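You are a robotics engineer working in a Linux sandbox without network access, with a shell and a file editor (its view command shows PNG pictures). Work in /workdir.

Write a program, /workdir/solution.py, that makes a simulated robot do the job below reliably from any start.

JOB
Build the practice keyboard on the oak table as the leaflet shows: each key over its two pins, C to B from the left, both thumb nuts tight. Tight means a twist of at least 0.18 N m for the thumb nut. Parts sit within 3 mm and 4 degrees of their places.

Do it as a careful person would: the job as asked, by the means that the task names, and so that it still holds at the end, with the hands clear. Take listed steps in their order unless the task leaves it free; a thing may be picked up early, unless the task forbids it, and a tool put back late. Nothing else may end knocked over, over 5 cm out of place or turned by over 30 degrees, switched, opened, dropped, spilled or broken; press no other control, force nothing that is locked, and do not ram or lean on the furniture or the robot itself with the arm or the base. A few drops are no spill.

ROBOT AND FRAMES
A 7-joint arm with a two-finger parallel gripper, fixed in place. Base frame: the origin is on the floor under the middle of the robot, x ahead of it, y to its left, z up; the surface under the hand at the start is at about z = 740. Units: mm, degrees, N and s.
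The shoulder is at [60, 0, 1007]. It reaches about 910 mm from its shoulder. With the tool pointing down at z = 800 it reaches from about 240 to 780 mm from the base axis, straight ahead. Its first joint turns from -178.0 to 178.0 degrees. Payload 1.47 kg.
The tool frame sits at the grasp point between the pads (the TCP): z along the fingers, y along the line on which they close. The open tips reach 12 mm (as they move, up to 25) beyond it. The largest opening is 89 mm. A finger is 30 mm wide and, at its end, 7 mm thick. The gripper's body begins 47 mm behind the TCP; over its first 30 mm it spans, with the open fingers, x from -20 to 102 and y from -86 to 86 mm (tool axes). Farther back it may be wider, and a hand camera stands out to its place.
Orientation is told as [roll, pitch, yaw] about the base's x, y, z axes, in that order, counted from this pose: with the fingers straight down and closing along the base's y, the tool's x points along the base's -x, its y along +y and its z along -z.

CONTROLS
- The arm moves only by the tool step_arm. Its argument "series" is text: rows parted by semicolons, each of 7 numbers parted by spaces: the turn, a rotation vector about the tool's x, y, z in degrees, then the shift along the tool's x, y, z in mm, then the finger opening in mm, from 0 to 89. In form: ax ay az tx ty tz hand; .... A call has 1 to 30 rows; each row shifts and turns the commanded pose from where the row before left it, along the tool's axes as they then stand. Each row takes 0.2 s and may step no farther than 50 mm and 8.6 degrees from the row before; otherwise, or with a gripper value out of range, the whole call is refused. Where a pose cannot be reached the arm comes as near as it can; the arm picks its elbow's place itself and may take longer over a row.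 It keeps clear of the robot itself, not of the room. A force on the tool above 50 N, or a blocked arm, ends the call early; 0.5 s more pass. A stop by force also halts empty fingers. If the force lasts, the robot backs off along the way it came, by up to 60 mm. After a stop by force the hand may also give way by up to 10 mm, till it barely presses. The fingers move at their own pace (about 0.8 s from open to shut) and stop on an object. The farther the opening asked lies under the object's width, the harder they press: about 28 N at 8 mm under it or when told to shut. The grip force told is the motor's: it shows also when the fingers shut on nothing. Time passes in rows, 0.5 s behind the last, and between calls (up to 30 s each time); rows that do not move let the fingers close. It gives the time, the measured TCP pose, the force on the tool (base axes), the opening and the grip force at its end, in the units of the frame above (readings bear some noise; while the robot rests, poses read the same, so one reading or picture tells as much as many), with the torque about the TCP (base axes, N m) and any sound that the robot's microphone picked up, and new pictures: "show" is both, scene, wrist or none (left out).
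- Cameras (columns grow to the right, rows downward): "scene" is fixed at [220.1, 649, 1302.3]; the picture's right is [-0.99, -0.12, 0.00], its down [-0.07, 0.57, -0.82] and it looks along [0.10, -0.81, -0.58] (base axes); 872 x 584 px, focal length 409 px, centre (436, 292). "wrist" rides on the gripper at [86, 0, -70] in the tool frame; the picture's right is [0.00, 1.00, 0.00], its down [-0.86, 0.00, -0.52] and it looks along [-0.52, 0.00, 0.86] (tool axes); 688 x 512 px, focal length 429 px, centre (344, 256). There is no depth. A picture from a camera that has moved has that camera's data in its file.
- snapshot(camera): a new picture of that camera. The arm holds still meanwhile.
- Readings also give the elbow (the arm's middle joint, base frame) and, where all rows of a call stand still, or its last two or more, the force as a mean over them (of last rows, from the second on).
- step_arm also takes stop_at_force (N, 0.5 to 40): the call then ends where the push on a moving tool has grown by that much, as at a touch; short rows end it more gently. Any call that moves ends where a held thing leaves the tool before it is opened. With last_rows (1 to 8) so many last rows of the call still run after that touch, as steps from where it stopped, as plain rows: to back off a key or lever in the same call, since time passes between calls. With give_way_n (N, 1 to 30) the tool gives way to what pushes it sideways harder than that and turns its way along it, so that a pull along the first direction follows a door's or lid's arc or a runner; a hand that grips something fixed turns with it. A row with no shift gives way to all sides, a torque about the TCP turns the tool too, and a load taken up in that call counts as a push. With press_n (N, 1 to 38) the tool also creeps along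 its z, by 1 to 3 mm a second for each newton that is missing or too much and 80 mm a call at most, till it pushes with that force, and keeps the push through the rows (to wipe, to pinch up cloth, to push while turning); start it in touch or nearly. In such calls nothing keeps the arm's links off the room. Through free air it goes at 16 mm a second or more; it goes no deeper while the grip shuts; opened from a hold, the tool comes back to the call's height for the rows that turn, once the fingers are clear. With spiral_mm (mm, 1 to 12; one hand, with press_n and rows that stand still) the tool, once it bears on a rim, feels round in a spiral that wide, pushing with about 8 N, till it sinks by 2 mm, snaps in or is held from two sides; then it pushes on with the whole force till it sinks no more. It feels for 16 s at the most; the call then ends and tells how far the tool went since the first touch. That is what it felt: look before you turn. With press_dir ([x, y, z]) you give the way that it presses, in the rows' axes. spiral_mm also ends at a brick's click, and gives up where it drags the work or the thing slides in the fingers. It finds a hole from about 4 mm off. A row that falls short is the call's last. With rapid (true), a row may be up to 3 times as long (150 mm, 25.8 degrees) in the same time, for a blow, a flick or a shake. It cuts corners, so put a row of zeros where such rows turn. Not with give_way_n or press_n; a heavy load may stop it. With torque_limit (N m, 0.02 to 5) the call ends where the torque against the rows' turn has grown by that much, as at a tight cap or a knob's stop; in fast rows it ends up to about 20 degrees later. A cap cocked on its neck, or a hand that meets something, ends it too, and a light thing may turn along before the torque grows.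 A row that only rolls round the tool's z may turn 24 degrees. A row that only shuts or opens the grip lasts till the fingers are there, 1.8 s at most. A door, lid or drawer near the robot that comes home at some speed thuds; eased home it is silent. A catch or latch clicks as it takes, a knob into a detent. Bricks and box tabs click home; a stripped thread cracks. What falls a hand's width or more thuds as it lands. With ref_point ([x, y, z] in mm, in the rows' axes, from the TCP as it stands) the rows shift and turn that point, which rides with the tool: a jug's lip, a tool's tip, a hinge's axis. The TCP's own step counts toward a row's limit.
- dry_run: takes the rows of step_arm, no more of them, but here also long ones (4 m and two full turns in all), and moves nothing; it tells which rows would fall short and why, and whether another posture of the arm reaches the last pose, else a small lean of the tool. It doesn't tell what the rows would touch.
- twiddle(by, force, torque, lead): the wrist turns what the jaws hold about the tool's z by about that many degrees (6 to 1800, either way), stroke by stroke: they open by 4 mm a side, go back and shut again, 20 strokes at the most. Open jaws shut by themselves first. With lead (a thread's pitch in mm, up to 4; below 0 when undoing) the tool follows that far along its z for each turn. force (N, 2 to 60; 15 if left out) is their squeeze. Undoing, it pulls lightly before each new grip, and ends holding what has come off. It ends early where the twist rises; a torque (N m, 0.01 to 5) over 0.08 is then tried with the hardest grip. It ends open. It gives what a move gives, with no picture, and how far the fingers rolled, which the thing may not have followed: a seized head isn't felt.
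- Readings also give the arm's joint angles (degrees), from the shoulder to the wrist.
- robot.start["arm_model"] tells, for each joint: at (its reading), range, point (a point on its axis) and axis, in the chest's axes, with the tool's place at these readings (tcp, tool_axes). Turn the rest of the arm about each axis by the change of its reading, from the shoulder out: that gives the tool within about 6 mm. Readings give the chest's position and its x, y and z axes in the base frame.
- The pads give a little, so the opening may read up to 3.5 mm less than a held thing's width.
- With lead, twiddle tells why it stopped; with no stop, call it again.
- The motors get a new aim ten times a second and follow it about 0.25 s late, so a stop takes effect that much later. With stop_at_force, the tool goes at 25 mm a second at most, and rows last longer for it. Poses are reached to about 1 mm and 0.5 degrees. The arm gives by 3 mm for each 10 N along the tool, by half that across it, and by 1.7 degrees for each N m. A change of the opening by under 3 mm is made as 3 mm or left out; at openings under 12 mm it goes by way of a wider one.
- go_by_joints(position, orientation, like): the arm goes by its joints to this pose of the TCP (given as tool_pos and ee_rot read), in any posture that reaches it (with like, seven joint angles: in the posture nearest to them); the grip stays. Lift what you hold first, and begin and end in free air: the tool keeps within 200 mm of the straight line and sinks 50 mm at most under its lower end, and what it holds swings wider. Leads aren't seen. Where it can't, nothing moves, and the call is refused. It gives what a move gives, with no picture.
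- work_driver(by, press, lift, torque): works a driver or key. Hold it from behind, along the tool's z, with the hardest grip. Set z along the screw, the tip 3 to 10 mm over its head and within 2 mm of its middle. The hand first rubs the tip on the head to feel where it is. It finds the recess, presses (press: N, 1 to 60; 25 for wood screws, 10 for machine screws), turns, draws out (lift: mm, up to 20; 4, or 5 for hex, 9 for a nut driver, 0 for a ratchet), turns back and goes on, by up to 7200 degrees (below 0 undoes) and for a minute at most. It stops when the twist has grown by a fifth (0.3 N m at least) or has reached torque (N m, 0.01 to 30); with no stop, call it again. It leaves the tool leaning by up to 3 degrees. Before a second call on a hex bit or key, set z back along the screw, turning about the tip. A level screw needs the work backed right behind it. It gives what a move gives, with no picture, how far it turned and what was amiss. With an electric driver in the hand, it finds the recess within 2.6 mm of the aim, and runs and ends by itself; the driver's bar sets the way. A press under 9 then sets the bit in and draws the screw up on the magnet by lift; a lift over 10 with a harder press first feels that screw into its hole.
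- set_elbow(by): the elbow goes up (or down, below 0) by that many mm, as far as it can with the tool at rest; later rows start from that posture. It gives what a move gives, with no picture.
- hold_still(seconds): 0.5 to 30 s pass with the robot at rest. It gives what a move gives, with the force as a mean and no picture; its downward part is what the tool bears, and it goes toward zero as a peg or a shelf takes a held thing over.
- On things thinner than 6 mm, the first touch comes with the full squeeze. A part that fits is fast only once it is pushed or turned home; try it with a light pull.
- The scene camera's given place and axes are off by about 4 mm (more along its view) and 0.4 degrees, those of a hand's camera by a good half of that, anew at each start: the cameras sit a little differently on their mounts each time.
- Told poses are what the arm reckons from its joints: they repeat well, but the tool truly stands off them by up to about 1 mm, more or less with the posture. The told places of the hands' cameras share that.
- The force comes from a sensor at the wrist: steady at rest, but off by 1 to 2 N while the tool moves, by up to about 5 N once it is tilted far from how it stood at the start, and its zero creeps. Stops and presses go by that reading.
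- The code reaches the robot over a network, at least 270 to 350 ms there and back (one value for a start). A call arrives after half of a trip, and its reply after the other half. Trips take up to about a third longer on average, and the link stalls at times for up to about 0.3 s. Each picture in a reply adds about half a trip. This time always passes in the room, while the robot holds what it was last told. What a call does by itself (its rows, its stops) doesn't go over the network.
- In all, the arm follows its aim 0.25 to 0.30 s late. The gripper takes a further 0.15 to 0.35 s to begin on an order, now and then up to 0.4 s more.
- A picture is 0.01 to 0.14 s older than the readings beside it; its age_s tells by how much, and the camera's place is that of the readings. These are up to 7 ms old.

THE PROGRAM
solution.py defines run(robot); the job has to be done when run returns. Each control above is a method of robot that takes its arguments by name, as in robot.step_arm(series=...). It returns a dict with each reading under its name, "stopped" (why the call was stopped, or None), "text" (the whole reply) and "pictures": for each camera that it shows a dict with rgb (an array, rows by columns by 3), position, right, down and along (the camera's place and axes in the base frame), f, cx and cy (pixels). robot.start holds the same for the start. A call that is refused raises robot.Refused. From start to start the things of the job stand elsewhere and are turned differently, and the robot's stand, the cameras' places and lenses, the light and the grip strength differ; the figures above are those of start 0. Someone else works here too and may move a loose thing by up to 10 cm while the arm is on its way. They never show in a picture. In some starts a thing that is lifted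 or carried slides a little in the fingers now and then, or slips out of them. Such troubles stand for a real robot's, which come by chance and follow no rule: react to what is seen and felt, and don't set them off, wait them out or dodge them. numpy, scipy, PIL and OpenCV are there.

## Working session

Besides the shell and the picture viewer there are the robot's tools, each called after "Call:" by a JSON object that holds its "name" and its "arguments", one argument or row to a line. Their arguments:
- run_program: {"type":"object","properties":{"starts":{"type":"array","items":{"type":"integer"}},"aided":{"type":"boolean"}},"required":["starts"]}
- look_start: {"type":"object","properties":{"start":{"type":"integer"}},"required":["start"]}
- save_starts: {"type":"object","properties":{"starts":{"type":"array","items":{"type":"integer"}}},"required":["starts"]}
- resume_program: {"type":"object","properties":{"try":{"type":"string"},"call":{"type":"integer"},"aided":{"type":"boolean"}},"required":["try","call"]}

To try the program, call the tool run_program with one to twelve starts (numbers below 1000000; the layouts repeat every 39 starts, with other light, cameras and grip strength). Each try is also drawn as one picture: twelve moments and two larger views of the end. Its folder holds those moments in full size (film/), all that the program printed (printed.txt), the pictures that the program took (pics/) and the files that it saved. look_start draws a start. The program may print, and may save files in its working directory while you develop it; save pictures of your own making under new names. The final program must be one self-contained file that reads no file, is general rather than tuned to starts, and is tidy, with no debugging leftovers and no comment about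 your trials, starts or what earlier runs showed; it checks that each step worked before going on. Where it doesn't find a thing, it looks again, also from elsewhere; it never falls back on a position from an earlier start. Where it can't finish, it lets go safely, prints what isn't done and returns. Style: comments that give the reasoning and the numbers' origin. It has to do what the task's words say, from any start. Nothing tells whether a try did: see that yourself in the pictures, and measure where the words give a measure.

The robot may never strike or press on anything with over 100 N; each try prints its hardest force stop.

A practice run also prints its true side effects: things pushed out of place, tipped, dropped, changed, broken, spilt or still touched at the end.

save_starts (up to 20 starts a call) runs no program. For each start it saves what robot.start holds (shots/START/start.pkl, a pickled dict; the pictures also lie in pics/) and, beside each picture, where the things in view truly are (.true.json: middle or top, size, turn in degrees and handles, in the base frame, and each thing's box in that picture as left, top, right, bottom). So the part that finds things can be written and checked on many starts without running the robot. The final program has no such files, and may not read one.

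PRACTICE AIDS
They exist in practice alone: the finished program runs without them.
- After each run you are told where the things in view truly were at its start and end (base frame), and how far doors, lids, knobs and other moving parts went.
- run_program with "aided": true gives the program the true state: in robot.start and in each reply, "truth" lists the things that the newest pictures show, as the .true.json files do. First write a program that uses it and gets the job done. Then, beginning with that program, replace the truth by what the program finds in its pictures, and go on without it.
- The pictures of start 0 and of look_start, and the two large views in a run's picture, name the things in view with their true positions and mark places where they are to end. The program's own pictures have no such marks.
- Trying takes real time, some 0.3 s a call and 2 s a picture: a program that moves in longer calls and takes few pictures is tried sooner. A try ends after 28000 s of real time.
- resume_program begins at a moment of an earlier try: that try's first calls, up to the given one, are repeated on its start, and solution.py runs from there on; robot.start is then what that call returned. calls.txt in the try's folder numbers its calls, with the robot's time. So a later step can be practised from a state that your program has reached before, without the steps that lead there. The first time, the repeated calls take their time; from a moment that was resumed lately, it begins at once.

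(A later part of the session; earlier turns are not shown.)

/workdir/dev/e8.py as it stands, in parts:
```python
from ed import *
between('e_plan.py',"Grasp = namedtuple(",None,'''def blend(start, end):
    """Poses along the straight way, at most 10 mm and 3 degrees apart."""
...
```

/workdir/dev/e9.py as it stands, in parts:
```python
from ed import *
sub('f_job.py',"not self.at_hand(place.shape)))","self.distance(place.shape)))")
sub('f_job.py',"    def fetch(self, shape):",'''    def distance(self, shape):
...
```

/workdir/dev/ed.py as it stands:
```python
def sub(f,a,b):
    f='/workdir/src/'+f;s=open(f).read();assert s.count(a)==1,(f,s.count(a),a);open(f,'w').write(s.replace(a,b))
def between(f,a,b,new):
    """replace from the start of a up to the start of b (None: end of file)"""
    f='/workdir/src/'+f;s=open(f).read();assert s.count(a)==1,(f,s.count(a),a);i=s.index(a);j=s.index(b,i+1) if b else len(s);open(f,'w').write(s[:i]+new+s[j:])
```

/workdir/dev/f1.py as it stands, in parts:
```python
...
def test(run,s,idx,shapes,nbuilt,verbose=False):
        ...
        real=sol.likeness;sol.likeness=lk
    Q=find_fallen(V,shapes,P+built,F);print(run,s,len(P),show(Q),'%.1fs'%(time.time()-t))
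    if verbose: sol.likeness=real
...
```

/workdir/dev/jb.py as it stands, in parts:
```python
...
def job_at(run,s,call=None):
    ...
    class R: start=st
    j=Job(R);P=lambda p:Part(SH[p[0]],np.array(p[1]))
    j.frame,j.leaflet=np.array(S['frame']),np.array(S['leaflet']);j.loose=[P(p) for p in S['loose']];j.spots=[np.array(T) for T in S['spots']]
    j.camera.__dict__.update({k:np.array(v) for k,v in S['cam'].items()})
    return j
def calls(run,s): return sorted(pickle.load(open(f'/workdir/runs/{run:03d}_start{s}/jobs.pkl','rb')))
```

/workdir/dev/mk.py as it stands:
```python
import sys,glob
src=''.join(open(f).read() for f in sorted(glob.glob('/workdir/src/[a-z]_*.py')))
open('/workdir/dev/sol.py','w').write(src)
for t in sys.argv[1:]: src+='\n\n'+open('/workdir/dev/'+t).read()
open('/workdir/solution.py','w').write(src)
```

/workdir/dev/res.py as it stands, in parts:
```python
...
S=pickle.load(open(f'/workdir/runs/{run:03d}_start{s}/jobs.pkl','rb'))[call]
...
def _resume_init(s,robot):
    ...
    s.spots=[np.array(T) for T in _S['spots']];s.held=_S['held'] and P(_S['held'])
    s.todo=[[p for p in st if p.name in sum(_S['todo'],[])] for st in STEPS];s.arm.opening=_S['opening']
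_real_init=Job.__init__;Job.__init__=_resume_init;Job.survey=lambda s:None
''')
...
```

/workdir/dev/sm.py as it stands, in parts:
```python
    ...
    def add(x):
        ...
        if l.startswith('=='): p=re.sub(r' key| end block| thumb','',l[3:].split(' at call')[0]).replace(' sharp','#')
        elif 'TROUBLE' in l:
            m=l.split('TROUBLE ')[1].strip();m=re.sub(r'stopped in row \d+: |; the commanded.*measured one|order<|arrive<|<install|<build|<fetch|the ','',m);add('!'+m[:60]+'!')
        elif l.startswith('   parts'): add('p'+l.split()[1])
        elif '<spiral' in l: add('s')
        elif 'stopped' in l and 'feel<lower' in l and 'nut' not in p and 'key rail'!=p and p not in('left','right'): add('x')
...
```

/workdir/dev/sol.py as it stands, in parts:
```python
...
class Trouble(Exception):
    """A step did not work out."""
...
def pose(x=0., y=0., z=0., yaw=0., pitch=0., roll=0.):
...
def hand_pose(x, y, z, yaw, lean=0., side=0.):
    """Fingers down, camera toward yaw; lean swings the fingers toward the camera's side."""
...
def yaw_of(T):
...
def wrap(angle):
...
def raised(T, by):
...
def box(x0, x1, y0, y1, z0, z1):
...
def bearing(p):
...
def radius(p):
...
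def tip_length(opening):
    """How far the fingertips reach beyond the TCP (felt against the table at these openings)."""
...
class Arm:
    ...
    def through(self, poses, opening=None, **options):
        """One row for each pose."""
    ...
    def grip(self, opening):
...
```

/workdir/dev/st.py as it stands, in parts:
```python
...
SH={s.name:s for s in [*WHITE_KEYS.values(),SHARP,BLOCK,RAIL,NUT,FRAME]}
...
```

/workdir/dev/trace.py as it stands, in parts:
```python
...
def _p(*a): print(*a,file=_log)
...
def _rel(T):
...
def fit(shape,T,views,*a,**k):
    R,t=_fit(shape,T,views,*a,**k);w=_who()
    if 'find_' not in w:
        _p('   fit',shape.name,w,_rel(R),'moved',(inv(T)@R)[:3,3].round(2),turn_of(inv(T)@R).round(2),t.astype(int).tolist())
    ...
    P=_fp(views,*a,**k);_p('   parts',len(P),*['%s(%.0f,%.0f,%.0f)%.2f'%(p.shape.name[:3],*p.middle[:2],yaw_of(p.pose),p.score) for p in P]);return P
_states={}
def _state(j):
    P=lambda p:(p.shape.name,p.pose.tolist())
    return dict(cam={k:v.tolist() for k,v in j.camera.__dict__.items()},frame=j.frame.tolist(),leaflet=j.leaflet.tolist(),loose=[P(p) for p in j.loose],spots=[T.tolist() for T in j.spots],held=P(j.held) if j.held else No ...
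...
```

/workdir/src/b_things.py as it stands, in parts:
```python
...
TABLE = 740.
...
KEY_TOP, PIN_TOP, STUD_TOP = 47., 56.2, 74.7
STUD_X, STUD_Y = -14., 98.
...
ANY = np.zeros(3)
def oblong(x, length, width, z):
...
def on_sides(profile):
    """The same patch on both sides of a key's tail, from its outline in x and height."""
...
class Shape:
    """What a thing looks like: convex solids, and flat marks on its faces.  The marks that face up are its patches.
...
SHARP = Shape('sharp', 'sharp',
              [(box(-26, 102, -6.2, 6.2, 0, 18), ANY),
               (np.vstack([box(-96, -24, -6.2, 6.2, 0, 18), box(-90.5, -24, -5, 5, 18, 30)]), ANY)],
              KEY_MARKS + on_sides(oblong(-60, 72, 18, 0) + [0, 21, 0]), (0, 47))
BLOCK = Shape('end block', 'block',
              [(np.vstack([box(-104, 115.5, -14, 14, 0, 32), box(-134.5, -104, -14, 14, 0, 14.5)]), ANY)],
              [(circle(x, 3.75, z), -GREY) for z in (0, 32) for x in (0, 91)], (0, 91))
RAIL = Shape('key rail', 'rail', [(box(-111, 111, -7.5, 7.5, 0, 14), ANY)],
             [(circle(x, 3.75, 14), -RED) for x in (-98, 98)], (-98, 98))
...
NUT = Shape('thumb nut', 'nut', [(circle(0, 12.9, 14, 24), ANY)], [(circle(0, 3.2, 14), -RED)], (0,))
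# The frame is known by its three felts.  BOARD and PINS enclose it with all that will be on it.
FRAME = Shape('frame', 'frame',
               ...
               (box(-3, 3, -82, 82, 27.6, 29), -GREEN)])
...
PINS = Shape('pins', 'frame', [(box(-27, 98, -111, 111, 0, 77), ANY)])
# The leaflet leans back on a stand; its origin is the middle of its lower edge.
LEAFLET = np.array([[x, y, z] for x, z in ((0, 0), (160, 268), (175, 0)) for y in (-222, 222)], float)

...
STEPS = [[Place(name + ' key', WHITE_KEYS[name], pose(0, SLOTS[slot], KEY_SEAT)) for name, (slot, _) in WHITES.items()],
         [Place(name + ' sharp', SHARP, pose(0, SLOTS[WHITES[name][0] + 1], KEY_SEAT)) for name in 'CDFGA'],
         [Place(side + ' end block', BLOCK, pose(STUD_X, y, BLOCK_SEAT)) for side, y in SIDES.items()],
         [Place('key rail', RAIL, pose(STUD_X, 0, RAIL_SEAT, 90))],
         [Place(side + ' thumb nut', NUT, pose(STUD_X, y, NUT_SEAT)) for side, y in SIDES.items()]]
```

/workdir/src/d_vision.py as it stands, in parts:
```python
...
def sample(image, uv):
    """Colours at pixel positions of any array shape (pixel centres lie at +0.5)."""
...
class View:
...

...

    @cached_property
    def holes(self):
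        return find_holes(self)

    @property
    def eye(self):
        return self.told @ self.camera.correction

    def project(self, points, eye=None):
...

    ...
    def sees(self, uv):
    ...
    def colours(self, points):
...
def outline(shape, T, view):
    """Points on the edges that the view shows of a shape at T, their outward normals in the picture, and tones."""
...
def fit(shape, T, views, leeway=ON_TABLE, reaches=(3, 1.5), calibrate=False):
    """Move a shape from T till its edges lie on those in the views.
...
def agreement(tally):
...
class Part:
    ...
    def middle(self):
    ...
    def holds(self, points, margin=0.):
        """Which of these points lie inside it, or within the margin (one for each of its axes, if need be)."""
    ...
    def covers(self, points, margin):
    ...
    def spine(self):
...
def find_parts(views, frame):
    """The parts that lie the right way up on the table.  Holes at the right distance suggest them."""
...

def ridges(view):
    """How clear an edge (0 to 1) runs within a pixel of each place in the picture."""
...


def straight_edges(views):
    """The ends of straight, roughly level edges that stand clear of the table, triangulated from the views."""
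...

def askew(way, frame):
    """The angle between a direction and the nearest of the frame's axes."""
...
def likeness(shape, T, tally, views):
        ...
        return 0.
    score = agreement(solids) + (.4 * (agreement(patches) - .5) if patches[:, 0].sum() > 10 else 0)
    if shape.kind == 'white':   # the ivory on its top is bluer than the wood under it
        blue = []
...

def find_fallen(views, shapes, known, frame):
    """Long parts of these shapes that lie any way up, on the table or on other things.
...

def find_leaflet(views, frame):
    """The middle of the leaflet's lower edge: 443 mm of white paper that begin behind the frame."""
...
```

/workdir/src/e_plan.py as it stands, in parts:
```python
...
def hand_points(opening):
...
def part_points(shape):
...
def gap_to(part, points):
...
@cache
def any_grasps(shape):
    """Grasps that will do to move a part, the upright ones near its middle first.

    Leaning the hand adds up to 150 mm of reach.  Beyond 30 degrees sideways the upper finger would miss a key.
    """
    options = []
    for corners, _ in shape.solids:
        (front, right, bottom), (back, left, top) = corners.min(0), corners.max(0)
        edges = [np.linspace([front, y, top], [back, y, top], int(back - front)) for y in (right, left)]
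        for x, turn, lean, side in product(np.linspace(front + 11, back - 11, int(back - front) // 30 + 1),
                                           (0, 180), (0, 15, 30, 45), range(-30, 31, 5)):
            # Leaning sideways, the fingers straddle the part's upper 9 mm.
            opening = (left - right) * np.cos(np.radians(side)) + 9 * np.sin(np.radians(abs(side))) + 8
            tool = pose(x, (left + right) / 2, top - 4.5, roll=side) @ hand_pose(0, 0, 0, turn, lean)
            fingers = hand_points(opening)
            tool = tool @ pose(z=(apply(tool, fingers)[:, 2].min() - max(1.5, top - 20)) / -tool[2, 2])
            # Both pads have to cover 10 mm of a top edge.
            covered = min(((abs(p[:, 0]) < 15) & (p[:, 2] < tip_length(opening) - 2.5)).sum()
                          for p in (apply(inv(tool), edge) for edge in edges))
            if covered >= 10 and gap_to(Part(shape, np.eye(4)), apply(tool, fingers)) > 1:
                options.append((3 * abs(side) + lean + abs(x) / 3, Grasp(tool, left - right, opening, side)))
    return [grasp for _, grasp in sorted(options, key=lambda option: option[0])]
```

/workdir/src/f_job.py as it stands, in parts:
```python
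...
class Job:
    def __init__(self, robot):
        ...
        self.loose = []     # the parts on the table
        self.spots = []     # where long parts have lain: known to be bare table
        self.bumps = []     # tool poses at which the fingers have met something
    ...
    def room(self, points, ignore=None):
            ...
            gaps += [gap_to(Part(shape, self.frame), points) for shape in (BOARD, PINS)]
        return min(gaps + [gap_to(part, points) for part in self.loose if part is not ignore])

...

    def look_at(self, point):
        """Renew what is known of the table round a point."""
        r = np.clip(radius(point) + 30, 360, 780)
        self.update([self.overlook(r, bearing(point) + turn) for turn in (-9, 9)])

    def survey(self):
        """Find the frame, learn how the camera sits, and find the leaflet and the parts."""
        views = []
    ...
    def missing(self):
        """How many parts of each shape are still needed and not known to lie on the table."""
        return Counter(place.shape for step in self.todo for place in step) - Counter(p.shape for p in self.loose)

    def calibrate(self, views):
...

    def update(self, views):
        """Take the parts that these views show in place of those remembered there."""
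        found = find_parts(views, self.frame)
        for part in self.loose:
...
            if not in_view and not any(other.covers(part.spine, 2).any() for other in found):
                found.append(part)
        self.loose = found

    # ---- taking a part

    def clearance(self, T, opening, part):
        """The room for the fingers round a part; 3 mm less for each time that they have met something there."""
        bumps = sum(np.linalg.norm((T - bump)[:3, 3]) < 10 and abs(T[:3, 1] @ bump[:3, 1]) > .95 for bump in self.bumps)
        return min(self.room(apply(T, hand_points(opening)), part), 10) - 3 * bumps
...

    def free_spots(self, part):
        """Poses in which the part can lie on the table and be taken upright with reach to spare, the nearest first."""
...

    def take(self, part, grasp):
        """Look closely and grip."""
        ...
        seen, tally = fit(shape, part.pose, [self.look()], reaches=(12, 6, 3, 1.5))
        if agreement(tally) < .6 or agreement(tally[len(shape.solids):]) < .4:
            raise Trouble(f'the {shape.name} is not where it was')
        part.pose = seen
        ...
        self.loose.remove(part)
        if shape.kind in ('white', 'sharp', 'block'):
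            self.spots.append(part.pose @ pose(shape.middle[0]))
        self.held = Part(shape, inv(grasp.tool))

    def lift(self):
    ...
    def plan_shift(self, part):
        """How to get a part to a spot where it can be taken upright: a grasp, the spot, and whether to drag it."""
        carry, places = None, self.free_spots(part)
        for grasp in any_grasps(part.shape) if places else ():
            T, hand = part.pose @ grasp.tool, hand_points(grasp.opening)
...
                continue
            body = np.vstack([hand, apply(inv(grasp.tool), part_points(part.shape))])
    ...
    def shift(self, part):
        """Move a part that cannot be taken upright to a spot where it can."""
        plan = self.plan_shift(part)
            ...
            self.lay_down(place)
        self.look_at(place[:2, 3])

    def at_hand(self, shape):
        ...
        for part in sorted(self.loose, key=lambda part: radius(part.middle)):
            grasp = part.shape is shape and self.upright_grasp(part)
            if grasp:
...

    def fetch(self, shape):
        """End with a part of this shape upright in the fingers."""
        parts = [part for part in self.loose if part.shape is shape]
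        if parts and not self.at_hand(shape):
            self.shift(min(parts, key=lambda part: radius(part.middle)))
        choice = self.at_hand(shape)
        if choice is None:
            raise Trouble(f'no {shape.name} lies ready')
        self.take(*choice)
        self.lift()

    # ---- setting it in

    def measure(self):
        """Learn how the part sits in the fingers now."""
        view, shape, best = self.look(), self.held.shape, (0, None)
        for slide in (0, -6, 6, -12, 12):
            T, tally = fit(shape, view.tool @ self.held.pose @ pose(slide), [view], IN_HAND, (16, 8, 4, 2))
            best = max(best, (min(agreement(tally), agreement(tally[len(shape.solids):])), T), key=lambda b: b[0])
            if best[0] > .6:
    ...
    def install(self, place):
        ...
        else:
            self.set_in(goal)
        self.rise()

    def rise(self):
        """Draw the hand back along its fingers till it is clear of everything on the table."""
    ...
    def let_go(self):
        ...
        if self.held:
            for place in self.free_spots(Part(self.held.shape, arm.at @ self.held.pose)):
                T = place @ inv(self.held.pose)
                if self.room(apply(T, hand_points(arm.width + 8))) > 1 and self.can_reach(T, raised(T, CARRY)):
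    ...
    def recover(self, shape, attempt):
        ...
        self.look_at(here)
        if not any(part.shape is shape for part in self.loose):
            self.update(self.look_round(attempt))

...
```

View /workdir/view/a.png

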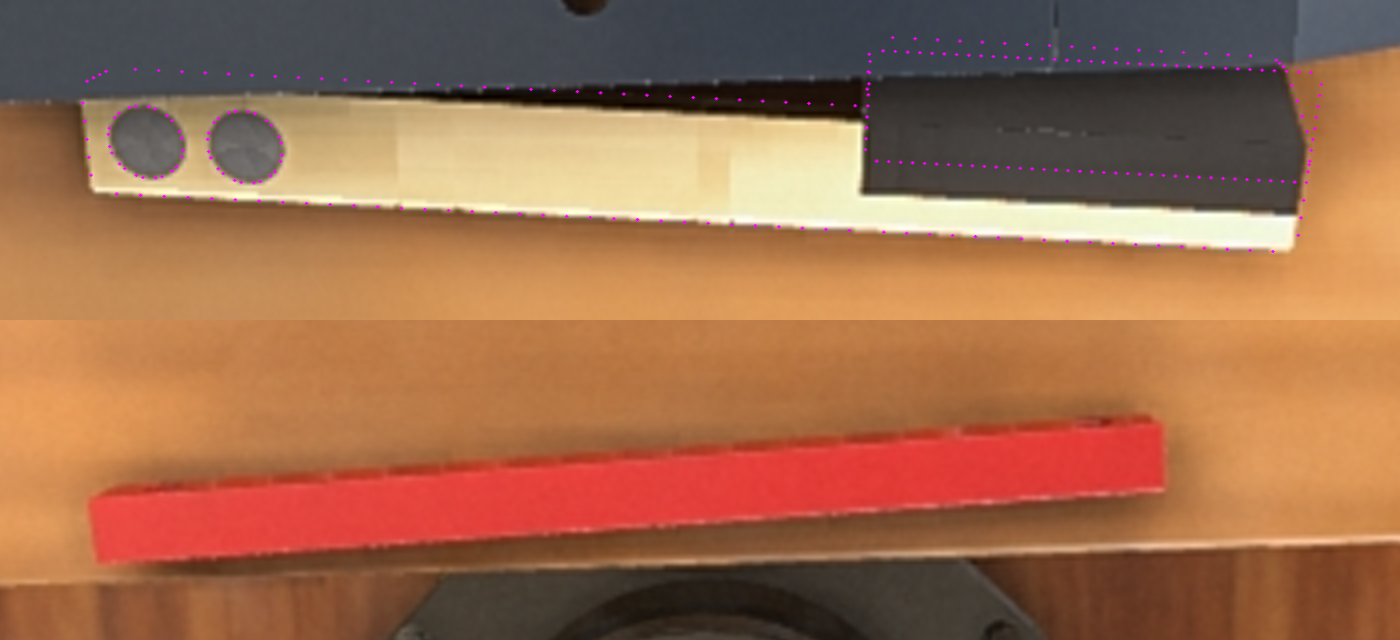

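```bash
cd /workdir/dev; cat > /tmp/e.py <<'E'
from ed import *
sub('b_things.py',"on_sides(oblong(-60, 72, 18, 0) + [0, 21, 0])","on_sides(oblong(-60, 72, 24, 0) + [0, 18, 0])")
sub('d_vision.py',"    score = agreement(solids) + (.4 * (agreement(patches) - .5) if patches[:, 0].sum() > 10 else 0)\n",
"""    score = min(agreement(solids), ((solids[:, 1] + 2) / (solids[:, 0] + 4)).min() + .3)
    if patches[:, 0].sum() > 10:
        score += .4 * (agreement(patches) - .5)
""")
between('d_vision.py','def find_fallen(','def find_leaflet(','''def poses_along(shape, edges, views):
    """Poses that lay an upper edge of the shape along one of these edges, the likeliest first."""
    guesses, slides = [], np.arange(shape.front + 20, shape.back - 20, 3.)
    for edge, turn, side in product(edges, (0, 180), (-.5, .5)):
        T = edge @ pose(yaw=turn) @ pose(0, side * shape.width, -shape.top)
        hits, count = np.zeros(len(slides)), 100.
        for view in views:
            uv = view.project(apply(T, outline(shape, T, view)[0] - slides[:, None, None] * [1, 0, 0]))
            if uv.size:
                hits, count = hits + sample(view.ridges, uv).sum(1), count + view.sees(uv).sum(1)
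        guesses.append(((hits / count).max(), T @ pose(-slides[(hits / count).argmax()])))
    return [T for _, T in sorted(guesses, key=lambda guess: -guess[0])]


def find_fallen(views, wanted, known, frame):
    """Long parts that lie any way up, on the table or on other things; wanted tells how many of each shape.

    Edges that belong to nothing known suggest them.  On the frame only what lies askew is told from the rest.
    """
    def accounted_for(points, margin, parts=known):
        on_frame = Part(BOARD, frame).covers(points, 6).mean() > .8 and askew(points[-1] - points[0], frame) < 2.5
        return on_frame or any(part.holds(points, margin).mean() > .6 for part in parts)

    edges, options, found = [], [], []
    for ends in sorted(straight_edges(views), key=lambda ends: -np.linalg.norm(ends[1] - ends[0])):
        repeated = any(abs(apply(inv(edge), ends) * [0, 1, .5]).max() < 2 for edge in edges)
        if not repeated and not accounted_for(np.linspace(*ends, 10), np.array([5, 3, 12])):
            dx, dy, dz = ends[1] - ends[0]
            edges.append(pose(*ends.mean(0), *np.degrees([np.arctan2(dy, dx), -np.arctan2(dz, np.hypot(dx, dy))])))
    # The rail is the same upside down.
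    for shape in (rolled(shape, quarters) for shape in wanted for quarters in range(2 if shape is RAIL else 4)):
        guesses = [T for T in poses_along(shape, edges[:30], views) if not accounted_for(Part(shape, T).spine, 0)]
        for T in guesses[:8]:
            T, tally = fit(shape, T, views, [10, 5, 8, 5, 4, 3], (6, 3, 1.5))
            part = Part(shape, T, likeness(shape, T, tally, views))
            if part.score > .65 and tally[:, 0].sum() > 150 and part.spine[:, 2].min() > TABLE:
                options.append(part)
    for part in sorted(options, key=lambda part: -part.score):
        if sum(other.shape.upright is part.shape.upright for other in found) < wanted[part.shape.upright] \\
                and not accounted_for(part.spine, 0) and not accounted_for(part.spine, np.array([0, 5, 20]), found):
            if part.flat:
                level = pose(*part.pose[:2, 3], TABLE, yaw_of(part.pose)) @ part.shape.rest
                part.pose = fit(part.shape, level, views)[0]
            found.append(part)
    return found


''')
between('d_vision.py','def ridges(view)','def straight_edges','')
sub('d_vision.py',"""    @property
    def eye(self):""","""    @cached_property
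    def ridges(self):
        \"\"\"How clear an edge (0 to 1) runs within a pixel of each place in the picture.\"\"\"
        slope = np.hypot(*np.gradient(cv2.GaussianBlur(self.image, (0, 0), .8), axis=(0, 1))).max(2)
        return cv2.GaussianBlur(np.clip(slope / 4 - .5, 0, 1) * self.clear, (0, 0), .8)

    @property
    def eye(self):""")
between('b_things.py',"BOARD = Shape(","# The leaflet leans",'''BOARD = Shape('board', 'frame', [(box(-157, 109, -113, 113, 0, 30), ANY)])
PINS = Shape('pins', 'frame', [(box(x - 3, x + 3, -80, 80, 0, PIN_TOP), ANY) for x in (0, 47)]
             + [(box(x - 5, x + 5, y - 5, y + 5, 0, STUD_TOP), ANY) for x in (STUD_X, 77) for y in (-STUD_Y, STUD_Y)])
''')
sub('b_things.py',"BOARD and PINS enclose it with all that will be on it.","BOARD and PINS enclose it.")
between('e_plan.py','@cache\ndef any_grasps',None,'''@cache
def any_grasps(shape):
    """Grasps that will do to move a part, the deep and upright ones near its middle first.

    Leaning the hand adds up to 150 mm of reach.  Beyond 30 degrees sideways the upper finger would miss a key.
    """
    options = []
    for corners, _ in shape.solids:
        (front, right, bottom), (back, left, top) = corners.min(0), corners.max(0)
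        edges = [np.linspace([front, y, top], [back, y, top], int(back - front)) for y in (right, left)]
        leans = [(lean, side, 20) for lean in (0, 15, 30, 45) for side in range(-30, 31, 5)] + [(0, 0, 7), (15, 0, 9)]
        for x, turn, (lean, side, depth) in product(
                np.linspace(front + 11, back - 11, int(back - front) // 20 + 1), (0, 180), leans):
            # Leaning sideways, the fingers straddle the part's upper 9 mm.
            opening = (left - right) * np.cos(np.radians(side)) + 9 * np.sin(np.radians(abs(side))) + 8
            tool = pose(x, (left + right) / 2, top - 4.5, roll=side) @ hand_pose(0, 0, 0, turn, lean)
            fingers = hand_points(opening)
            tool = tool @ pose(z=(apply(tool, fingers)[:, 2].min() - max(bottom + 1.5, top - depth)) / -tool[2, 2])
            # Both pads have to cover 10 mm of a top edge.
            covered = min(((abs(p[:, 0]) < 15) & (p[:, 2] < tip_length(opening) - 2.5)).sum()
                          for p in (apply(inv(tool), edge) for edge in edges))
            if covered >= 10 and gap_to(Part(shape, np.eye(4)), apply(tool, fingers)) > 1:
                options.append((3 * abs(side) + lean + abs(x) / 3 + 20 - depth, Grasp(tool, left - right, opening, side)))
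    return [grasp for _, grasp in sorted(options, key=lambda option: option[0])]


Roll = namedtuple('Roll', 'grasp turn wipe after')
PINCH_LEAN, ROLL_ANGLE = 15., 48.


@cache
def rolls(shape):
    """Ways to roll a fallen part a quarter turn toward upright; all poses are in the part's axes.

    The hand leans one way and pinches it between the foot of one side and the top of the other.  It then leans
    the other way, which tips the part over its edge till the lower finger is about to be caught under it.  There
    the fingers open, and the upper one wipes the part the rest of the way.
    """
    options, level = [], inv(shape.rest)
    corners = max((corners for corners, _ in shape.solids), key=lambda c: np.ptp(c[:, 2]) / np.ptp(c[:, 1]))
    (front, right, _), (back, left, top) = corners.min(0), corners.max(0)
    ways = {1: (1, -1) if shape.upright is RAIL else (1,), 2: (1, -1), 3: (-1,)}[shape.quarters]
    sin, cos, width = np.sin(np.radians(PINCH_LEAN)), np.cos(np.radians(PINCH_LEAN)), left - right
    for shift, way, turn in product((0, .25, -.25) if back - front > 100 else (0,), ways, (0, 180)):
        x = (front + back) / 2 + shift * (back - front)
        height = apply(shape.rest, [x, 0, top])[2]
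        # The upper pad reaches 4 mm past the top edge; the lower fingertip, open, has to clear the table.
        tip = np.array([0, -way * width, max(height - width * sin / cos - 4 / cos, 3.4)])
        pinch = width * cos + (height - tip[2]) * sin
        edge = level @ pose(x, left if way > 0 else right)
        tool = pose(*tip, roll=way * PINCH_LEAN) @ hand_pose(0, way * pinch / 2, tip_length(pinch), turn)
        tipped = [pose(z=.5, roll=-way * angle) @ tool for angle in np.linspace(0, ROLL_ANGLE, 13)]
        arc = [apply(pose(roll=-way * angle), tip) for angle in np.linspace(ROLL_ANGLE, 95, 7)]
        wipe = [pose(*point - arc[0] + [0, way * k / 2, 0]) @ tipped[-1] for k, point in enumerate(arc)]
        after = rolled(shape.upright, 0 if shape.upright is RAIL else (shape.quarters - way) % 4)
        options.append(Roll(Grasp(edge @ tool, pinch, pinch + 6), [edge @ T for T in tipped], [edge @ T for T in wipe],
                            Part(after, edge @ pose(-x, way * height / 2) @ after.rest)))
    return options
''')
sub('f_job.py',"""        self.spots = []     # where""","""        self.built = []     # the parts on the frame
        self.spots = []     # where""")
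sub('f_job.py',"for part in self.loose if part is not ignore])","for part in self.loose + self.built if part is not ignore])")
between('f_job.py','    def look_at(self','    def survey(self','''    def look_at(self, point):
        """Renew what is known of the table round a point, with views from four sides."""
        r, aside = radius(point), np.degrees(120 / max(radius(point), 340))
        self.update([self.overlook(np.clip(r + out, 340, 780), bearing(point) + turn)
                     for out, turn in ((-30, -aside), (100, 0), (-30, aside), (-130, 0))])

''')
sub('f_job.py',"""        return Counter(place.shape for step in self.todo for place in step) - Counter(p.shape for p in self.loose)
""","""        return Counter(place.shape for step in self.todo for place in step) \\
            - Counter(part.shape.upright for part in self.loose)
""")
between('f_job.py','    def update(self','    # ---- taking a part','''    def update(self, views):
        """Take the parts that these views show in place of those remembered there."""
        found = [part for part in find_parts(views, self.frame) if part.shape is NUT
                 or Part(part.shape, fit(part.shape, part.pose, views, [10, 5, 4, 1, 2, 3], (4, 2))[0]).flat]
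        for part in self.loose:
            in_view = any(view.colours(part.spine)[1].all() for view in views)
            if not in_view and not any(other.covers(part.spine, 2).mean() > .3 for other in found):
                found.append(part)
        self.loose = found
        wanted = {shape: count for shape, count in self.missing().items() if shape is not NUT}
        if wanted:
            self.loose += find_fallen(views, wanted, self.loose + self.built, self.frame)

''')
between('f_job.py','    def free_spots(self','    def take(self','''    def roll_plan(self, part, ignore=None):
        """A way to roll a fallen part over where it lies, or None.  That needs room beside it, and table."""
        for roll in rolls(part.shape):
            poses = [part.pose @ T for T in roll.turn[::4] + roll.wipe[-1:]]
            after = Part(roll.after.shape, part.pose @ roll.after.pose)
            ground = np.vstack([apply(T, hand_points(roll.grasp.opening)) for T in poses] + [after.spine])
            if self.room(ground, ignore or part) > 10 and self.on_table(after) \\
                    and self.can_reach(*poses, poses[0] @ pose(z=-CARRY), raised(poses[-1], CARRY)):
                return roll
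        return None

    def on_table(self, part):
        \"\"\"Whether a part would lie well back from the table's edge, which runs 45 mm or more before the board.\"\"\"
        return apply(inv(self.frame), part.spine)[:, 0].min() > BOARD.front - 20

    def ready(self, part, ignore=None):
        """Whether a part can be dealt with where it lies: taken upright, or rolled toward that."""
        return part.flat and bool((self.roll_plan if part.shape.quarters else self.upright_grasp)(part, ignore))

    def free_spots(self, part, ready=True):
        """Poses in which the part can lie on the table (ready, and with reach to spare), the nearest first."""
        shape = part.shape
        places = [spot @ pose(yaw=turn) @ pose(-shape.middle[0]) @ shape.rest
                  for spot, turn in product(self.spots, (0, 180))]
        places = [T for T in places if self.room(apply(T, part_points(shape)), part) > 3
                  and (not ready or all(self.ready(Part(shape, pose(x) @ T), part) for x in (0, 8)))]
        return sorted(places, key=lambda T: np.linalg.norm(Part(shape, T).spine - part.spine))

''')
sub('f_job.py',"""        if agreement(tally) < .6 or agreement(tally[len(shape.solids):]) < .4:
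""","""        if agreement(tally) < .6 or not shape.quarters and agreement(tally[len(shape.solids):]) < .4:
""")
sub('f_job.py',"""        if shape.kind in ('white', 'sharp', 'block'):
            self.spots.append(part.pose @ pose(shape.middle[0]))
        self.held = Part(shape, inv(grasp.tool))
""","""        if shape.kind in ('white', 'sharp', 'block') and part.flat and not shape.quarters:
            self.spots.append(part.pose @ pose(shape.middle[0]))
        self.held = Part(shape, inv(grasp.tool))

    def roll_over(self, part):
        arm, roll = self.arm, self.roll_plan(part)
        self.take(part, roll.grasp)
        stopped = arm.through([part.pose @ T for T in roll.turn], stop_at_force=20)
        arm.grip(arm.width + 5)
        self.held = None
        if not stopped:
            arm.through([part.pose @ T for T in roll.wipe], stop_at_force=15)
        self.loose.append(Part(roll.after.shape, part.pose @ roll.after.pose))
        self.move(arm.aim @ pose(z=-CARRY))
        self.look_at(part.middle)
""")
sub('f_job.py','''        """How to get a part to a spot where it can be taken upright: a grasp, the spot, and whether to drag it."""
        carry, places = None, self.free_spots(part)
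''','''        """How to get a part to a spot where it is ready, or at least flat: a grasp, the spot, whether to drag it."""
        carry, places = None, self.free_spots(part) + ([] if part.flat else self.free_spots(part, False))
''')
sub('f_job.py',"""            if self.clearance(T, grasp.opening, part) < 1 or not self.can_reach(T, raised(T, 40), T @ pose(z=-CARRY)):
""","""            if self.clearance(T, grasp.opening, part) < 1 or apply(T, hand)[:, 2].min() < TABLE + .5 \\
                    or not self.can_reach(T, raised(T, 40), T @ pose(z=-CARRY)):
""")
sub('f_job.py',"if abs(wrap(yaw_of(place) - yaw_of(part.pose))) < 45 and self.can_reach(*way[::4]) \\","if part.flat and abs(wrap(yaw_of(place) - yaw_of(part.pose))) < 45 and self.can_reach(*way[::4]) \\")
sub('f_job.py','"""Move a part that cannot be taken upright to a spot where it can."""','"""Move a part that is not ready to a better spot."""')
sub('f_job.py',"grasp = part.shape is shape and self.upright_grasp(part)","grasp = part.shape is shape and part.flat and self.upright_grasp(part)")
sub('f_job.py',"        self.look_at(place[:2, 3])\n","        self.look_at(apply(place, part.shape.middle))\n")
between('f_job.py','    def fetch(self','    # ---- setting it in','''    def fetch(self, shape):
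        """End with a part of this shape upright in the fingers.  What has fallen on other things goes first."""
        for _ in range(8):
            stray = [part for part in self.loose if not part.flat and self.plan_shift(part)]
            parts = [part for part in self.loose if part.shape.upright is shape]
            choice = self.at_hand(shape)
            if choice and not stray:
                self.take(*choice)
                return self.lift()
            if not stray + parts:
                break
            part = stray[0] if stray else min(parts, key=lambda part: (part.shape.quarters > 0, radius(part.middle)))
            if self.ready(part):
                self.roll_over(part)
            else:
                self.shift(part)
        raise Trouble(f'no {shape.name} lies ready')

''')
sub('f_job.py',"""            self.set_in(goal)
        self.rise()
""","""            self.set_in(goal)
        self.built.append(Part(place.shape, goal))
        self.rise()
""")
sub('f_job.py',"""            for place in self.free_spots(Part(self.held.shape, arm.at @ self.held.pose)):
""","""            part = Part(self.held.shape, arm.at @ self.held.pose)
            for place in self.free_spots(part) + self.free_spots(part, False):
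""")
sub('f_job.py',"        if not any(part.shape is shape for part in self.loose):\n            self.update(self.look_round(attempt))","        if self.missing()[shape]:\n            self.update(self.look_round(attempt))")
E
PYTHONPATH=. python /tmp/e.py
python - <<'E'
import re
p='/workdir/dev/trace.py';s=open(p).read()
s=s.replace("P=lambda p:(p.shape.name,p.pose.tolist())","P=lambda p:(p.shape.name,p.pose.tolist(),p.shape.quarters)")
s=s.replace("if 'find_' not in w:","if 'find_' not in w and 'update' not in w:")
s=s.replace("_states={}","""_ff=find_fallen
def find_fallen(views,wanted,*a):
    P=_ff(views,wanted,*a);_p('   fallen',[x.name for x in wanted],'views',[_views.index(v) for v in views],*['%s q%d %s %.2f %s'%(p.shape.name,p.shape.quarters,_rel(p.pose),p.score,'flat' if p.flat else 'RAISED') for p in P]);return P
_states={}""")
open(p,'w').write(s)
p='/workdir/dev/res.py';s=open(p).read()
s=s.replace("P=lambda p:Part(SH[p[0]],np.array(p[1]))","P=lambda p:Part(rolled(SH[p[0]],p[2] if p[2:] else 0),np.array(p[1]))")
s=s.replace("s.arm.opening=_S['opening']","s.arm.opening=_S['opening']\n    s.built=[Part(p.shape,s.frame@p.pose) for p in sum(STEPS,[]) if p.name not in sum(_S['todo'],[])]")
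open(p,'w').write(s)
p='/workdir/dev/jb.py';s=open(p).read()
s=s.replace("P=lambda p:Part(SH[p[0]],np.array(p[1]))","P=lambda p:Part(rolled(SH[p[0]],p[2] if p[2:] else 0),np.array(p[1]))")
s=s.replace("    return j\n","    j.todo=[[p for p in st if p.name in sum(S['todo'],[])] for st in STEPS];j.built=[Part(p.shape,j.frame@p.pose) for p in sum(STEPS,[]) if p.name not in sum(S['todo'],[])]\n    return j\n")
open(p,'w').write(s)
p='/workdir/dev/sm.py';s=open(p).read()
s=s.replace("        elif '<spiral' in l:","        elif l.startswith('   fallen'): add('F['+','.join(a[:5]+b+c[0] for a,b,c in re.findall(r'(\\w+ ?\\w*) (q\\d) \\(.*?\\) \\S+ (\\w+)',l))+']')\n        elif 'DROP' in l or 'ROLL' in l: add(l.strip())\n        elif ' spiral<' in l or '<spiral' in l:")
s=s.replace("        elif 'TROUBLE' in l:","        elif 'found no way' in l: continue\n        elif 'TROUBLE' in l:")
open(p,'w').write(s)
p='/workdir/dev/f1.py';s=open(p).read()
s=s.replace("find_fallen(V,shapes,","find_fallen(V,Counter(shapes),");open(p,'w').write(s)
E
python mk.py; python f1.py
cat > x4.py <<'E'
def _topple(self,part,way):
    arm=self.arm;sh=part.shape
    R=[r for r in rolls(sh) if np.sign(r.after.pose[1,3])==way and self.can_reach(part.pose@r.turn[0],part.pose@r.turn[-1],part.pose@r.turn[0]@pose(z=-CARRY))][0]
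    self.roll_plan=lambda *a:R
    self.roll_over(part);del self.roll_plan
def _build(self):
    F=self.frame
    for k,shape in enumerate([self.todo[0][0].shape,SHARP,BLOCK,RAIL]):
        self.fetch(shape)
        place=F@pose(-60,330,0,90)@pose(-shape.middle[0]);self.lay_down(place);self.look_at(apply(place,shape.middle))
        near=lambda:min(self.loose,key=lambda p:np.linalg.norm(p.middle-apply(place,shape.middle)))
        for way in (1,-1,-1,1):
            p=near();q=p.shape.quarters
            if q==0: _topple(self,p,way)
            else: self.roll_over(p)
            _p('ROLL',shape.name,q,'->',near().shape.name,near().shape.quarters)
        p=near()
        if p.shape.quarters: self.roll_over(p);_p('ROLL',near().shape.quarters)
        p=near()
        if p.shape.quarters: return
        if k<3:
            self.take(p,self.upright_grasp(p));self.lift();self.lay_down(F@pose(150+45*k,350,0,90)@pose(-shape.middle[0]) if k else F@pose(-185,330,0,90)@pose(-shape.middle[0]))
Job.build=_build
E
python - <<'E'
from ed import *
sub('e_plan.py',"ways = {1: (1, -1) if shape.upright is RAIL else (1,), 2: (1, -1), 3: (-1,)}[shape.quarters]","ways = (2 - shape.quarters,) if shape.quarters % 2 and shape.upright is not RAIL else (1, -1)")
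E
python res.py 20 8 160 x4.py
```

```text
21 8 3 ['B key q3 (60 483 747.5 | 133 2.9 0.0) 1.26 flat', 'sharp q1 (122 541 746.2 | 132 -0.0 -0.0) 0.68 flat'] 7.7s
21 8 3 ['B key q3 (60 483 747.5 | 133 2.9 0.0) 1.27 flat', 'sharp q1 (123 541 746.2 | 133 -0.0 -0.0) 0.84 flat'] 2.7s
20 10 0 ['key rail q1 (254 223 747.5 | -43 0.0 -0.0) 0.99 flat'] 0.9s
```

Call:
{"name": "resume_program", "arguments": {
  "try": "020_start8",
  "call": 160
}}

```text
start 8: the program ran to its end; ended at 416 s after 74 calls; force stops 0; side effects: none; picture: runs/022_start8/film.png
truly, at the start (base frame, mm): red dot key middle [177.0, 566.0, 749.0], turned 49.0 degrees; orange dot key middle [293.0, 668.0, 749.0], turned 42.0 degrees; yellow dot key middle [88.0, 445.0, 749.0], turned 46.0 degrees; green dot key middle [245.0, 588.0, 749.0], turned 44.0 degrees; blue dot key middle [124.0, 491.0, 749.0], turned 46.0 degrees; purple dot key middle [275.0, 622.0, 749.0], turned 45.0 degrees; pink dot key middle [163.0, 509.0, 749.0], turned 45.0 degrees; sharp key middle [488.0, 43.0, 755.0], turned 42.0 degrees; sharp key middle [489.0, 95.0, 755.0], turned -138.0 degrees; sharp key middle [533.0, 111.0, 755.0], turned -135.0 degrees; sharp key middle [547.0, 151.0, 755.0], turned -136.0 degrees; sharp key middle [563.0, 187.0, 755.0], turned -137.0 degrees; end block middle [634.0, 193.0, 756.0], turned -137.0 degrees; end block middle [691.0, 253.0, 756.0], turned -144.0 degrees; key rail middle [305.0, 206.0, 747.0], turned -49.0 degrees; thumb nut middle [595.0, -43.0, 747.0], turned 138.0 degrees
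truly, at the end (base frame, mm): red dot key middle [359.0, 416.0, 778.0], turned -45.0 degrees; orange dot key middle [376.0, 400.0, 778.0], turned -45.0 degrees; purple dot key middle [442.0, 333.0, 778.0], turned -45.0 degrees; pink dot key middle [157.0, 578.0, 751.0], turned 40.0 degrees; sharp key middle [488.0, 43.0, 755.0], turned 42.0 degrees; sharp key middle [489.0, 95.0, 755.0], turned -138.0 degrees; sharp key middle [533.0, 111.0, 755.0], turned -135.0 degrees; sharp key middle [547.0, 151.0, 755.0], turned -136.0 degrees; sharp key middle [563.0, 187.0, 755.0], turned -137.0 degrees; end block middle [634.0, 193.0, 756.0], turned -137.0 degrees; end block middle [691.0, 253.0, 756.0], turned -144.0 degrees; key rail middle [305.0, 206.0, 747.0], turned -49.0 degrees; thumb nut middle [595.0, -43.0, 747.0], turned 138.0 degrees; thumb nut middle [656.0, 70.0, 747.0], turned -33.0 degrees; red tape gun middle [-6.0, 754.0, 769.0], turned 50.0 degrees; key frame middle [408.0, 366.0, 777.0], turned -45.0 degrees
the arm has fallen short
```

```bash
cd /workdir/dev; python sm.py 22; grep -E "roll_over|fallen|ROLL|TROUBLE|take" ../runs/022_start8/trace.txt | grep -v snapshot| tail -n 27 | sed 's/<_topple//; s/ q -\?[0-9].*[0-9]//' | cut -c1-190
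```

```text
022_start8 | : p1 p0 F[B keyq3f] ROLL B key 0 -> B key 3 p1 ROLL B key 3 -> B key 0 !arm has fallen short move<roll_over! cpu 7.042
#194 t335  move<roll_over (-153.61 354.17 108.92 | 90.31 -0.00 -33.00) F 0.0 -1.5 -0.3 M 0.2 -0.01 0.08 w 18.1 0.0
   fallen ['B key'] views [6, 7, 8, 9] B key q3 (-84.37 352.76 -4.10 | 84.52 2.88 -0.00) 1.33 flat
ROLL B key 0 -> B key 3
#204 t355  grip<travel<take (-195.53 232.47 280.02 | 36.01 -31.10 -0.00) F 0.1 -1.9 0.0 M 0.25 0.01 0.02 w 50.0 0.1
#205 t358 go_by_joints travel<take<roll_over (-127.29 233.54 135.72 | 84.51 -0.20 -14.90) F 0.1 -1.0 0.0 M 0.14 0.01 0.03 w 50.0 0.2
   fit B key take<roll_over (-84.28 353.40 -4.13 | 84.57 2.88 0.00) moved [ 0.65 -0.02 -0.  ] [-0.   -0.    0.05] [[40, 40], [50, 50], [0, 0], [0, 0]]
#207 t360  move<take<roll_over (-115.06 232.62 91.12 | 84.51 -0.20 -14.90) F -0.3 -0.9 0.1 M 0.13 -0.05 0.02 w 26.0 0.1
#208 t361  move<take<roll_over (-111.74 232.12 77.62 | 84.51 -0.10 -14.90) F 0.0 -0.9 0.2 M 0.12 0.0 0.02 w 26.0 0.2
#209 t365  feel<take<roll_over (-101.84 230.85 42.52 | 84.51 -0.20 -14.90) F 0.0 -0.5 0.1 M 0.08 -0.01 0.01 w 26.0 0.0
#210 t367  grip<take<roll_over (-101.91 230.92 42.42 | 84.51 -0.20 -14.90) F 0.1 -0.6 0.1 M 0.1 -0.01 0.01 w 19.1 27.8
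#211 t370  roll_over (-67.19 228.03 40.42 | 84.61 -0.10 33.00) F 0.2 1.4 -0.7 M -0.23 -0.03 0.07 w 18.9 28.0
#212 t372  grip<roll_over (-67.05 227.74 39.92 | 84.61 -0.00 33.00) F 0.2 1.5 0.0 M -0.19 0.03 0.07 w 23.9 0.0
#213 t374  roll_over (-46.19 225.98 33.52 | 84.61 -0.00 33.00) F 0.3 1.4 0.2 M -0.16 0.01 0.06 w 23.5 0.0
#214 t377  move<roll_over (6.56 221.17 114.32 | 84.61 -0.00 33.00) F 0.3 1.5 -0.1 M -0.18 0.03 0.07 w 23.5 0.1
ROLL B key 3 -> B key 0
#224 t396  grip<travel<take (-224.02 223.91 276.22 | 37.91 -27.30 0.10) F 0.0 -1.8 0.5 M 0.21 -0.01 0.0 w 49.6 0.1
#225 t398 go_by_joints travel<take<roll_over (-96.68 304.46 130.62 | 87.41 0.10 -15.00) F -0.4 -0.8 0.0 M 0.13 -0.06 0.02 w 49.6 0.0
   fit B key take<roll_over (-63.74 352.29 0.82 | 87.13 -0.00 -0.00) moved [ 0.1   0.02 -0.  ] [-0.   -0.    0.01] [[96, 96], [57, 56], [14, 14], [0, 0]]
#227 t400  move<take<roll_over (-85.16 303.69 86.92 | 87.31 -0.00 -15.10) F 0.0 -0.8 0.1 M 0.12 -0.02 0.01 w 19.5 0.1
#228 t401  move<take<roll_over (-81.05 303.69 73.12 | 87.21 -0.00 -15.10) F -0.1 -0.8 -0.1 M 0.14 -0.04 0.02 w 19.5 0.2
#229 t404  feel<take<roll_over (-71.86 302.70 37.82 | 87.31 0.10 -15.00) F 0.2 -0.9 -0.2 M 0.14 0.01 0.03 w 19.5 0.0
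#230 t406  grip<take<roll_over (-72.29 303.55 37.92 | 87.21 -0.00 -15.10) F 0.4 -0.7 0.2 M 0.15 0.01 0.01 w 13.2 28.0
#231 t410  roll_over (-40.89 301.14 35.92 | 87.11 -0.20 32.90) F 0.1 1.5 -0.5 M -0.21 -0.03 0.08 w 12.8 27.7
#232 t412  grip<roll_over (-41.10 301.07 35.52 | 87.11 -0.10 32.80) F 0.3 1.7 0.0 M -0.19 0.02 0.08 w 18.1 0.3
#233 t414  roll_over (-26.54 300.93 30.42 | 87.11 -0.10 32.80) F 0.2 1.8 0.3 M -0.2 0.0 0.09 w 18.1 0.0
#234 t415  move<roll_over (-16.64 299.52 47.62 | 87.11 -0.00 33.00) F 0.5 1.8 0.1 M -0.19 0.04 0.08 w 18.1 0.0 de
   !! TROUBLE the arm has fallen short move<roll_over
```

```bash
cd /workdir/dev; grep -E "^#23[34] " ../runs/022_start8/trace.txt | cut -c90-330; tail -n 3 ../runs/022_start8/calls.txt | cut -c1-700; ls ../runs/022_start8/ ../runs/022_start8/film | head -30 | tr '\n' ' '
```

```text
.09 w 18.1 0.0 q 65 69 14 42 3 97 -59
 0.04 0.08 w 18.1 0.0 q 67 78 14 23 2 108 -58 out of reach, approached as far as the arm can: row 2 (row 2: the arm is stretched; short by 8.0 mm and 0.0 de
232 411.7 s step_arm
233 414.0 s step_arm
234 415.4 s step_arm
../runs/022_start8/: calls.txt film film.png jobs.pkl pics printed.txt solution.py state.pkl trace.txt  ../runs/022_start8/film: 00_265s.png 01_280s.png 02_295s.png 03_295s.png 04_312s.png 05_330s.png 06_349s.png 07_370s.png 08_391s.png 09_391s.png 10_412s.png 11_416s.png 
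```

```bash
cd /workdir/dev; cat > /tmp/e.py <<'E'
from ed import *
sub('e_plan.py',"""        arc = [apply(pose(roll=-way * angle), tip) for angle in np.linspace(ROLL_ANGLE, 95, 7)]
        wipe = [pose(*point - arc[0] + [0, way * k / 2, 0]) @ tipped[-1] for k, point in enumerate(arc)]
""","""        arc = np.array([apply(pose(roll=-way * angle), tip) for angle in np.linspace(ROLL_ANGLE, 95, 7)])
        wipe = [pose(0, y + way * k / 2, max(z, 0)) @ tipped[-1] for k, (_, y, z) in enumerate(arc - arc[0])]
""")
sub('f_job.py',"""        self.move(arm.aim @ pose(z=-CARRY))
        self.look_at(part.middle)""","""        self.move(raised(arm.aim, CARRY))
        self.look_at(part.middle)""")
E
PYTHONPATH=. python /tmp/e.py; sed -i 's/part.pose@r.turn\[0\]@pose(z=-CARRY))/part.pose@r.turn[0]@pose(z=-CARRY),raised(part.pose@r.wipe[-1],CARRY))/; s/F@pose(-60,330,0,90)/F@pose(-90,310,0,90)/' x4.py; python res.py 20 8 160 x4.py
```

```text
(no output)
```

Call:
{"name": "resume_program", "arguments": {
  "try": "020_start8",
  "call": 160
}}

```text
start 8: the program ran to its end; ended at 759 s after 242 calls; force stops 0; side effects: none; picture: runs/023_start8/film.png
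truly, at the start (base frame, mm): red dot key middle [177.0, 566.0, 749.0], turned 49.0 degrees; orange dot key middle [293.0, 668.0, 749.0], turned 42.0 degrees; yellow dot key middle [88.0, 445.0, 749.0], turned 46.0 degrees; green dot key middle [245.0, 588.0, 749.0], turned 44.0 degrees; blue dot key middle [124.0, 491.0, 749.0], turned 46.0 degrees; purple dot key middle [275.0, 622.0, 749.0], turned 45.0 degrees; pink dot key middle [163.0, 509.0, 749.0], turned 45.0 degrees; sharp key middle [488.0, 43.0, 755.0], turned 42.0 degrees; sharp key middle [489.0, 95.0, 755.0], turned -138.0 degrees; sharp key middle [533.0, 111.0, 755.0], turned -135.0 degrees; sharp key middle [547.0, 151.0, 755.0], turned -136.0 degrees; sharp key middle [563.0, 187.0, 755.0], turned -137.0 degrees; end block middle [634.0, 193.0, 756.0], turned -137.0 degrees; end block middle [691.0, 253.0, 756.0], turned -144.0 degrees; key rail middle [305.0, 206.0, 747.0], turned -49.0 degrees; thumb nut middle [595.0, -43.0, 747.0], turned 138.0 degrees
truly, at the end (base frame, mm): red dot key middle [359.0, 416.0, 778.0], turned -45.0 degrees; orange dot key middle [376.0, 400.0, 778.0], turned -45.0 degrees; yellow dot key middle [392.0, 383.0, 778.0], turned -45.0 degrees; green dot key middle [409.0, 367.0, 778.0], turned -45.0 degrees; blue dot key middle [425.0, 350.0, 778.0], turned -45.0 degrees; purple dot key middle [442.0, 333.0, 778.0], turned -45.0 degrees; pink dot key middle [57.0, 482.0, 749.0], turned 45.0 degrees; sharp key middle [141.0, 537.0, 746.0], turned -144.0 degrees; sharp key middle [489.0, 95.0, 755.0], turned -138.0 degrees; sharp key middle [533.0, 111.0, 755.0], turned -135.0 degrees; sharp key middle [547.0, 151.0, 755.0], turned -136.0 degrees; sharp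 key middle [563.0, 187.0, 755.0], turned -137.0 degrees; end block middle [634.0, 193.0, 756.0], turned -137.0 degrees; end block middle [691.0, 253.0, 756.0], turned -144.0 degrees; key rail middle [305.0, 206.0, 747.0], turned -49.0 degrees; thumb nut middle [595.0, -43.0, 747.0], turned 138.0 degrees
```

```bash
cd /workdir/dev; python sm.py 23
```

```text
023_start8 | : p1 p0 F[B keyq3f] ROLL B key 0 -> B key 3 p1 ROLL B key 3 -> B key 0 p0 F[B keyq1f] ROLL B key 0 -> B key 1 p1 ROLL B key 1 -> B key 0 p2 p1 F[sharpq3f] ROLL sharp 0 -> sharp 3 p1 F[sharpq3f] ROLL sharp 3 -> sharp 3 p1 F[sharpq3f] ROLL sharp 3 -> sharp 3 p1 F[sharpq3f] ROLL sharp 3 -> sharp 3 p1 F[sharpq3f] ROLL 3 cpu 39.26
```

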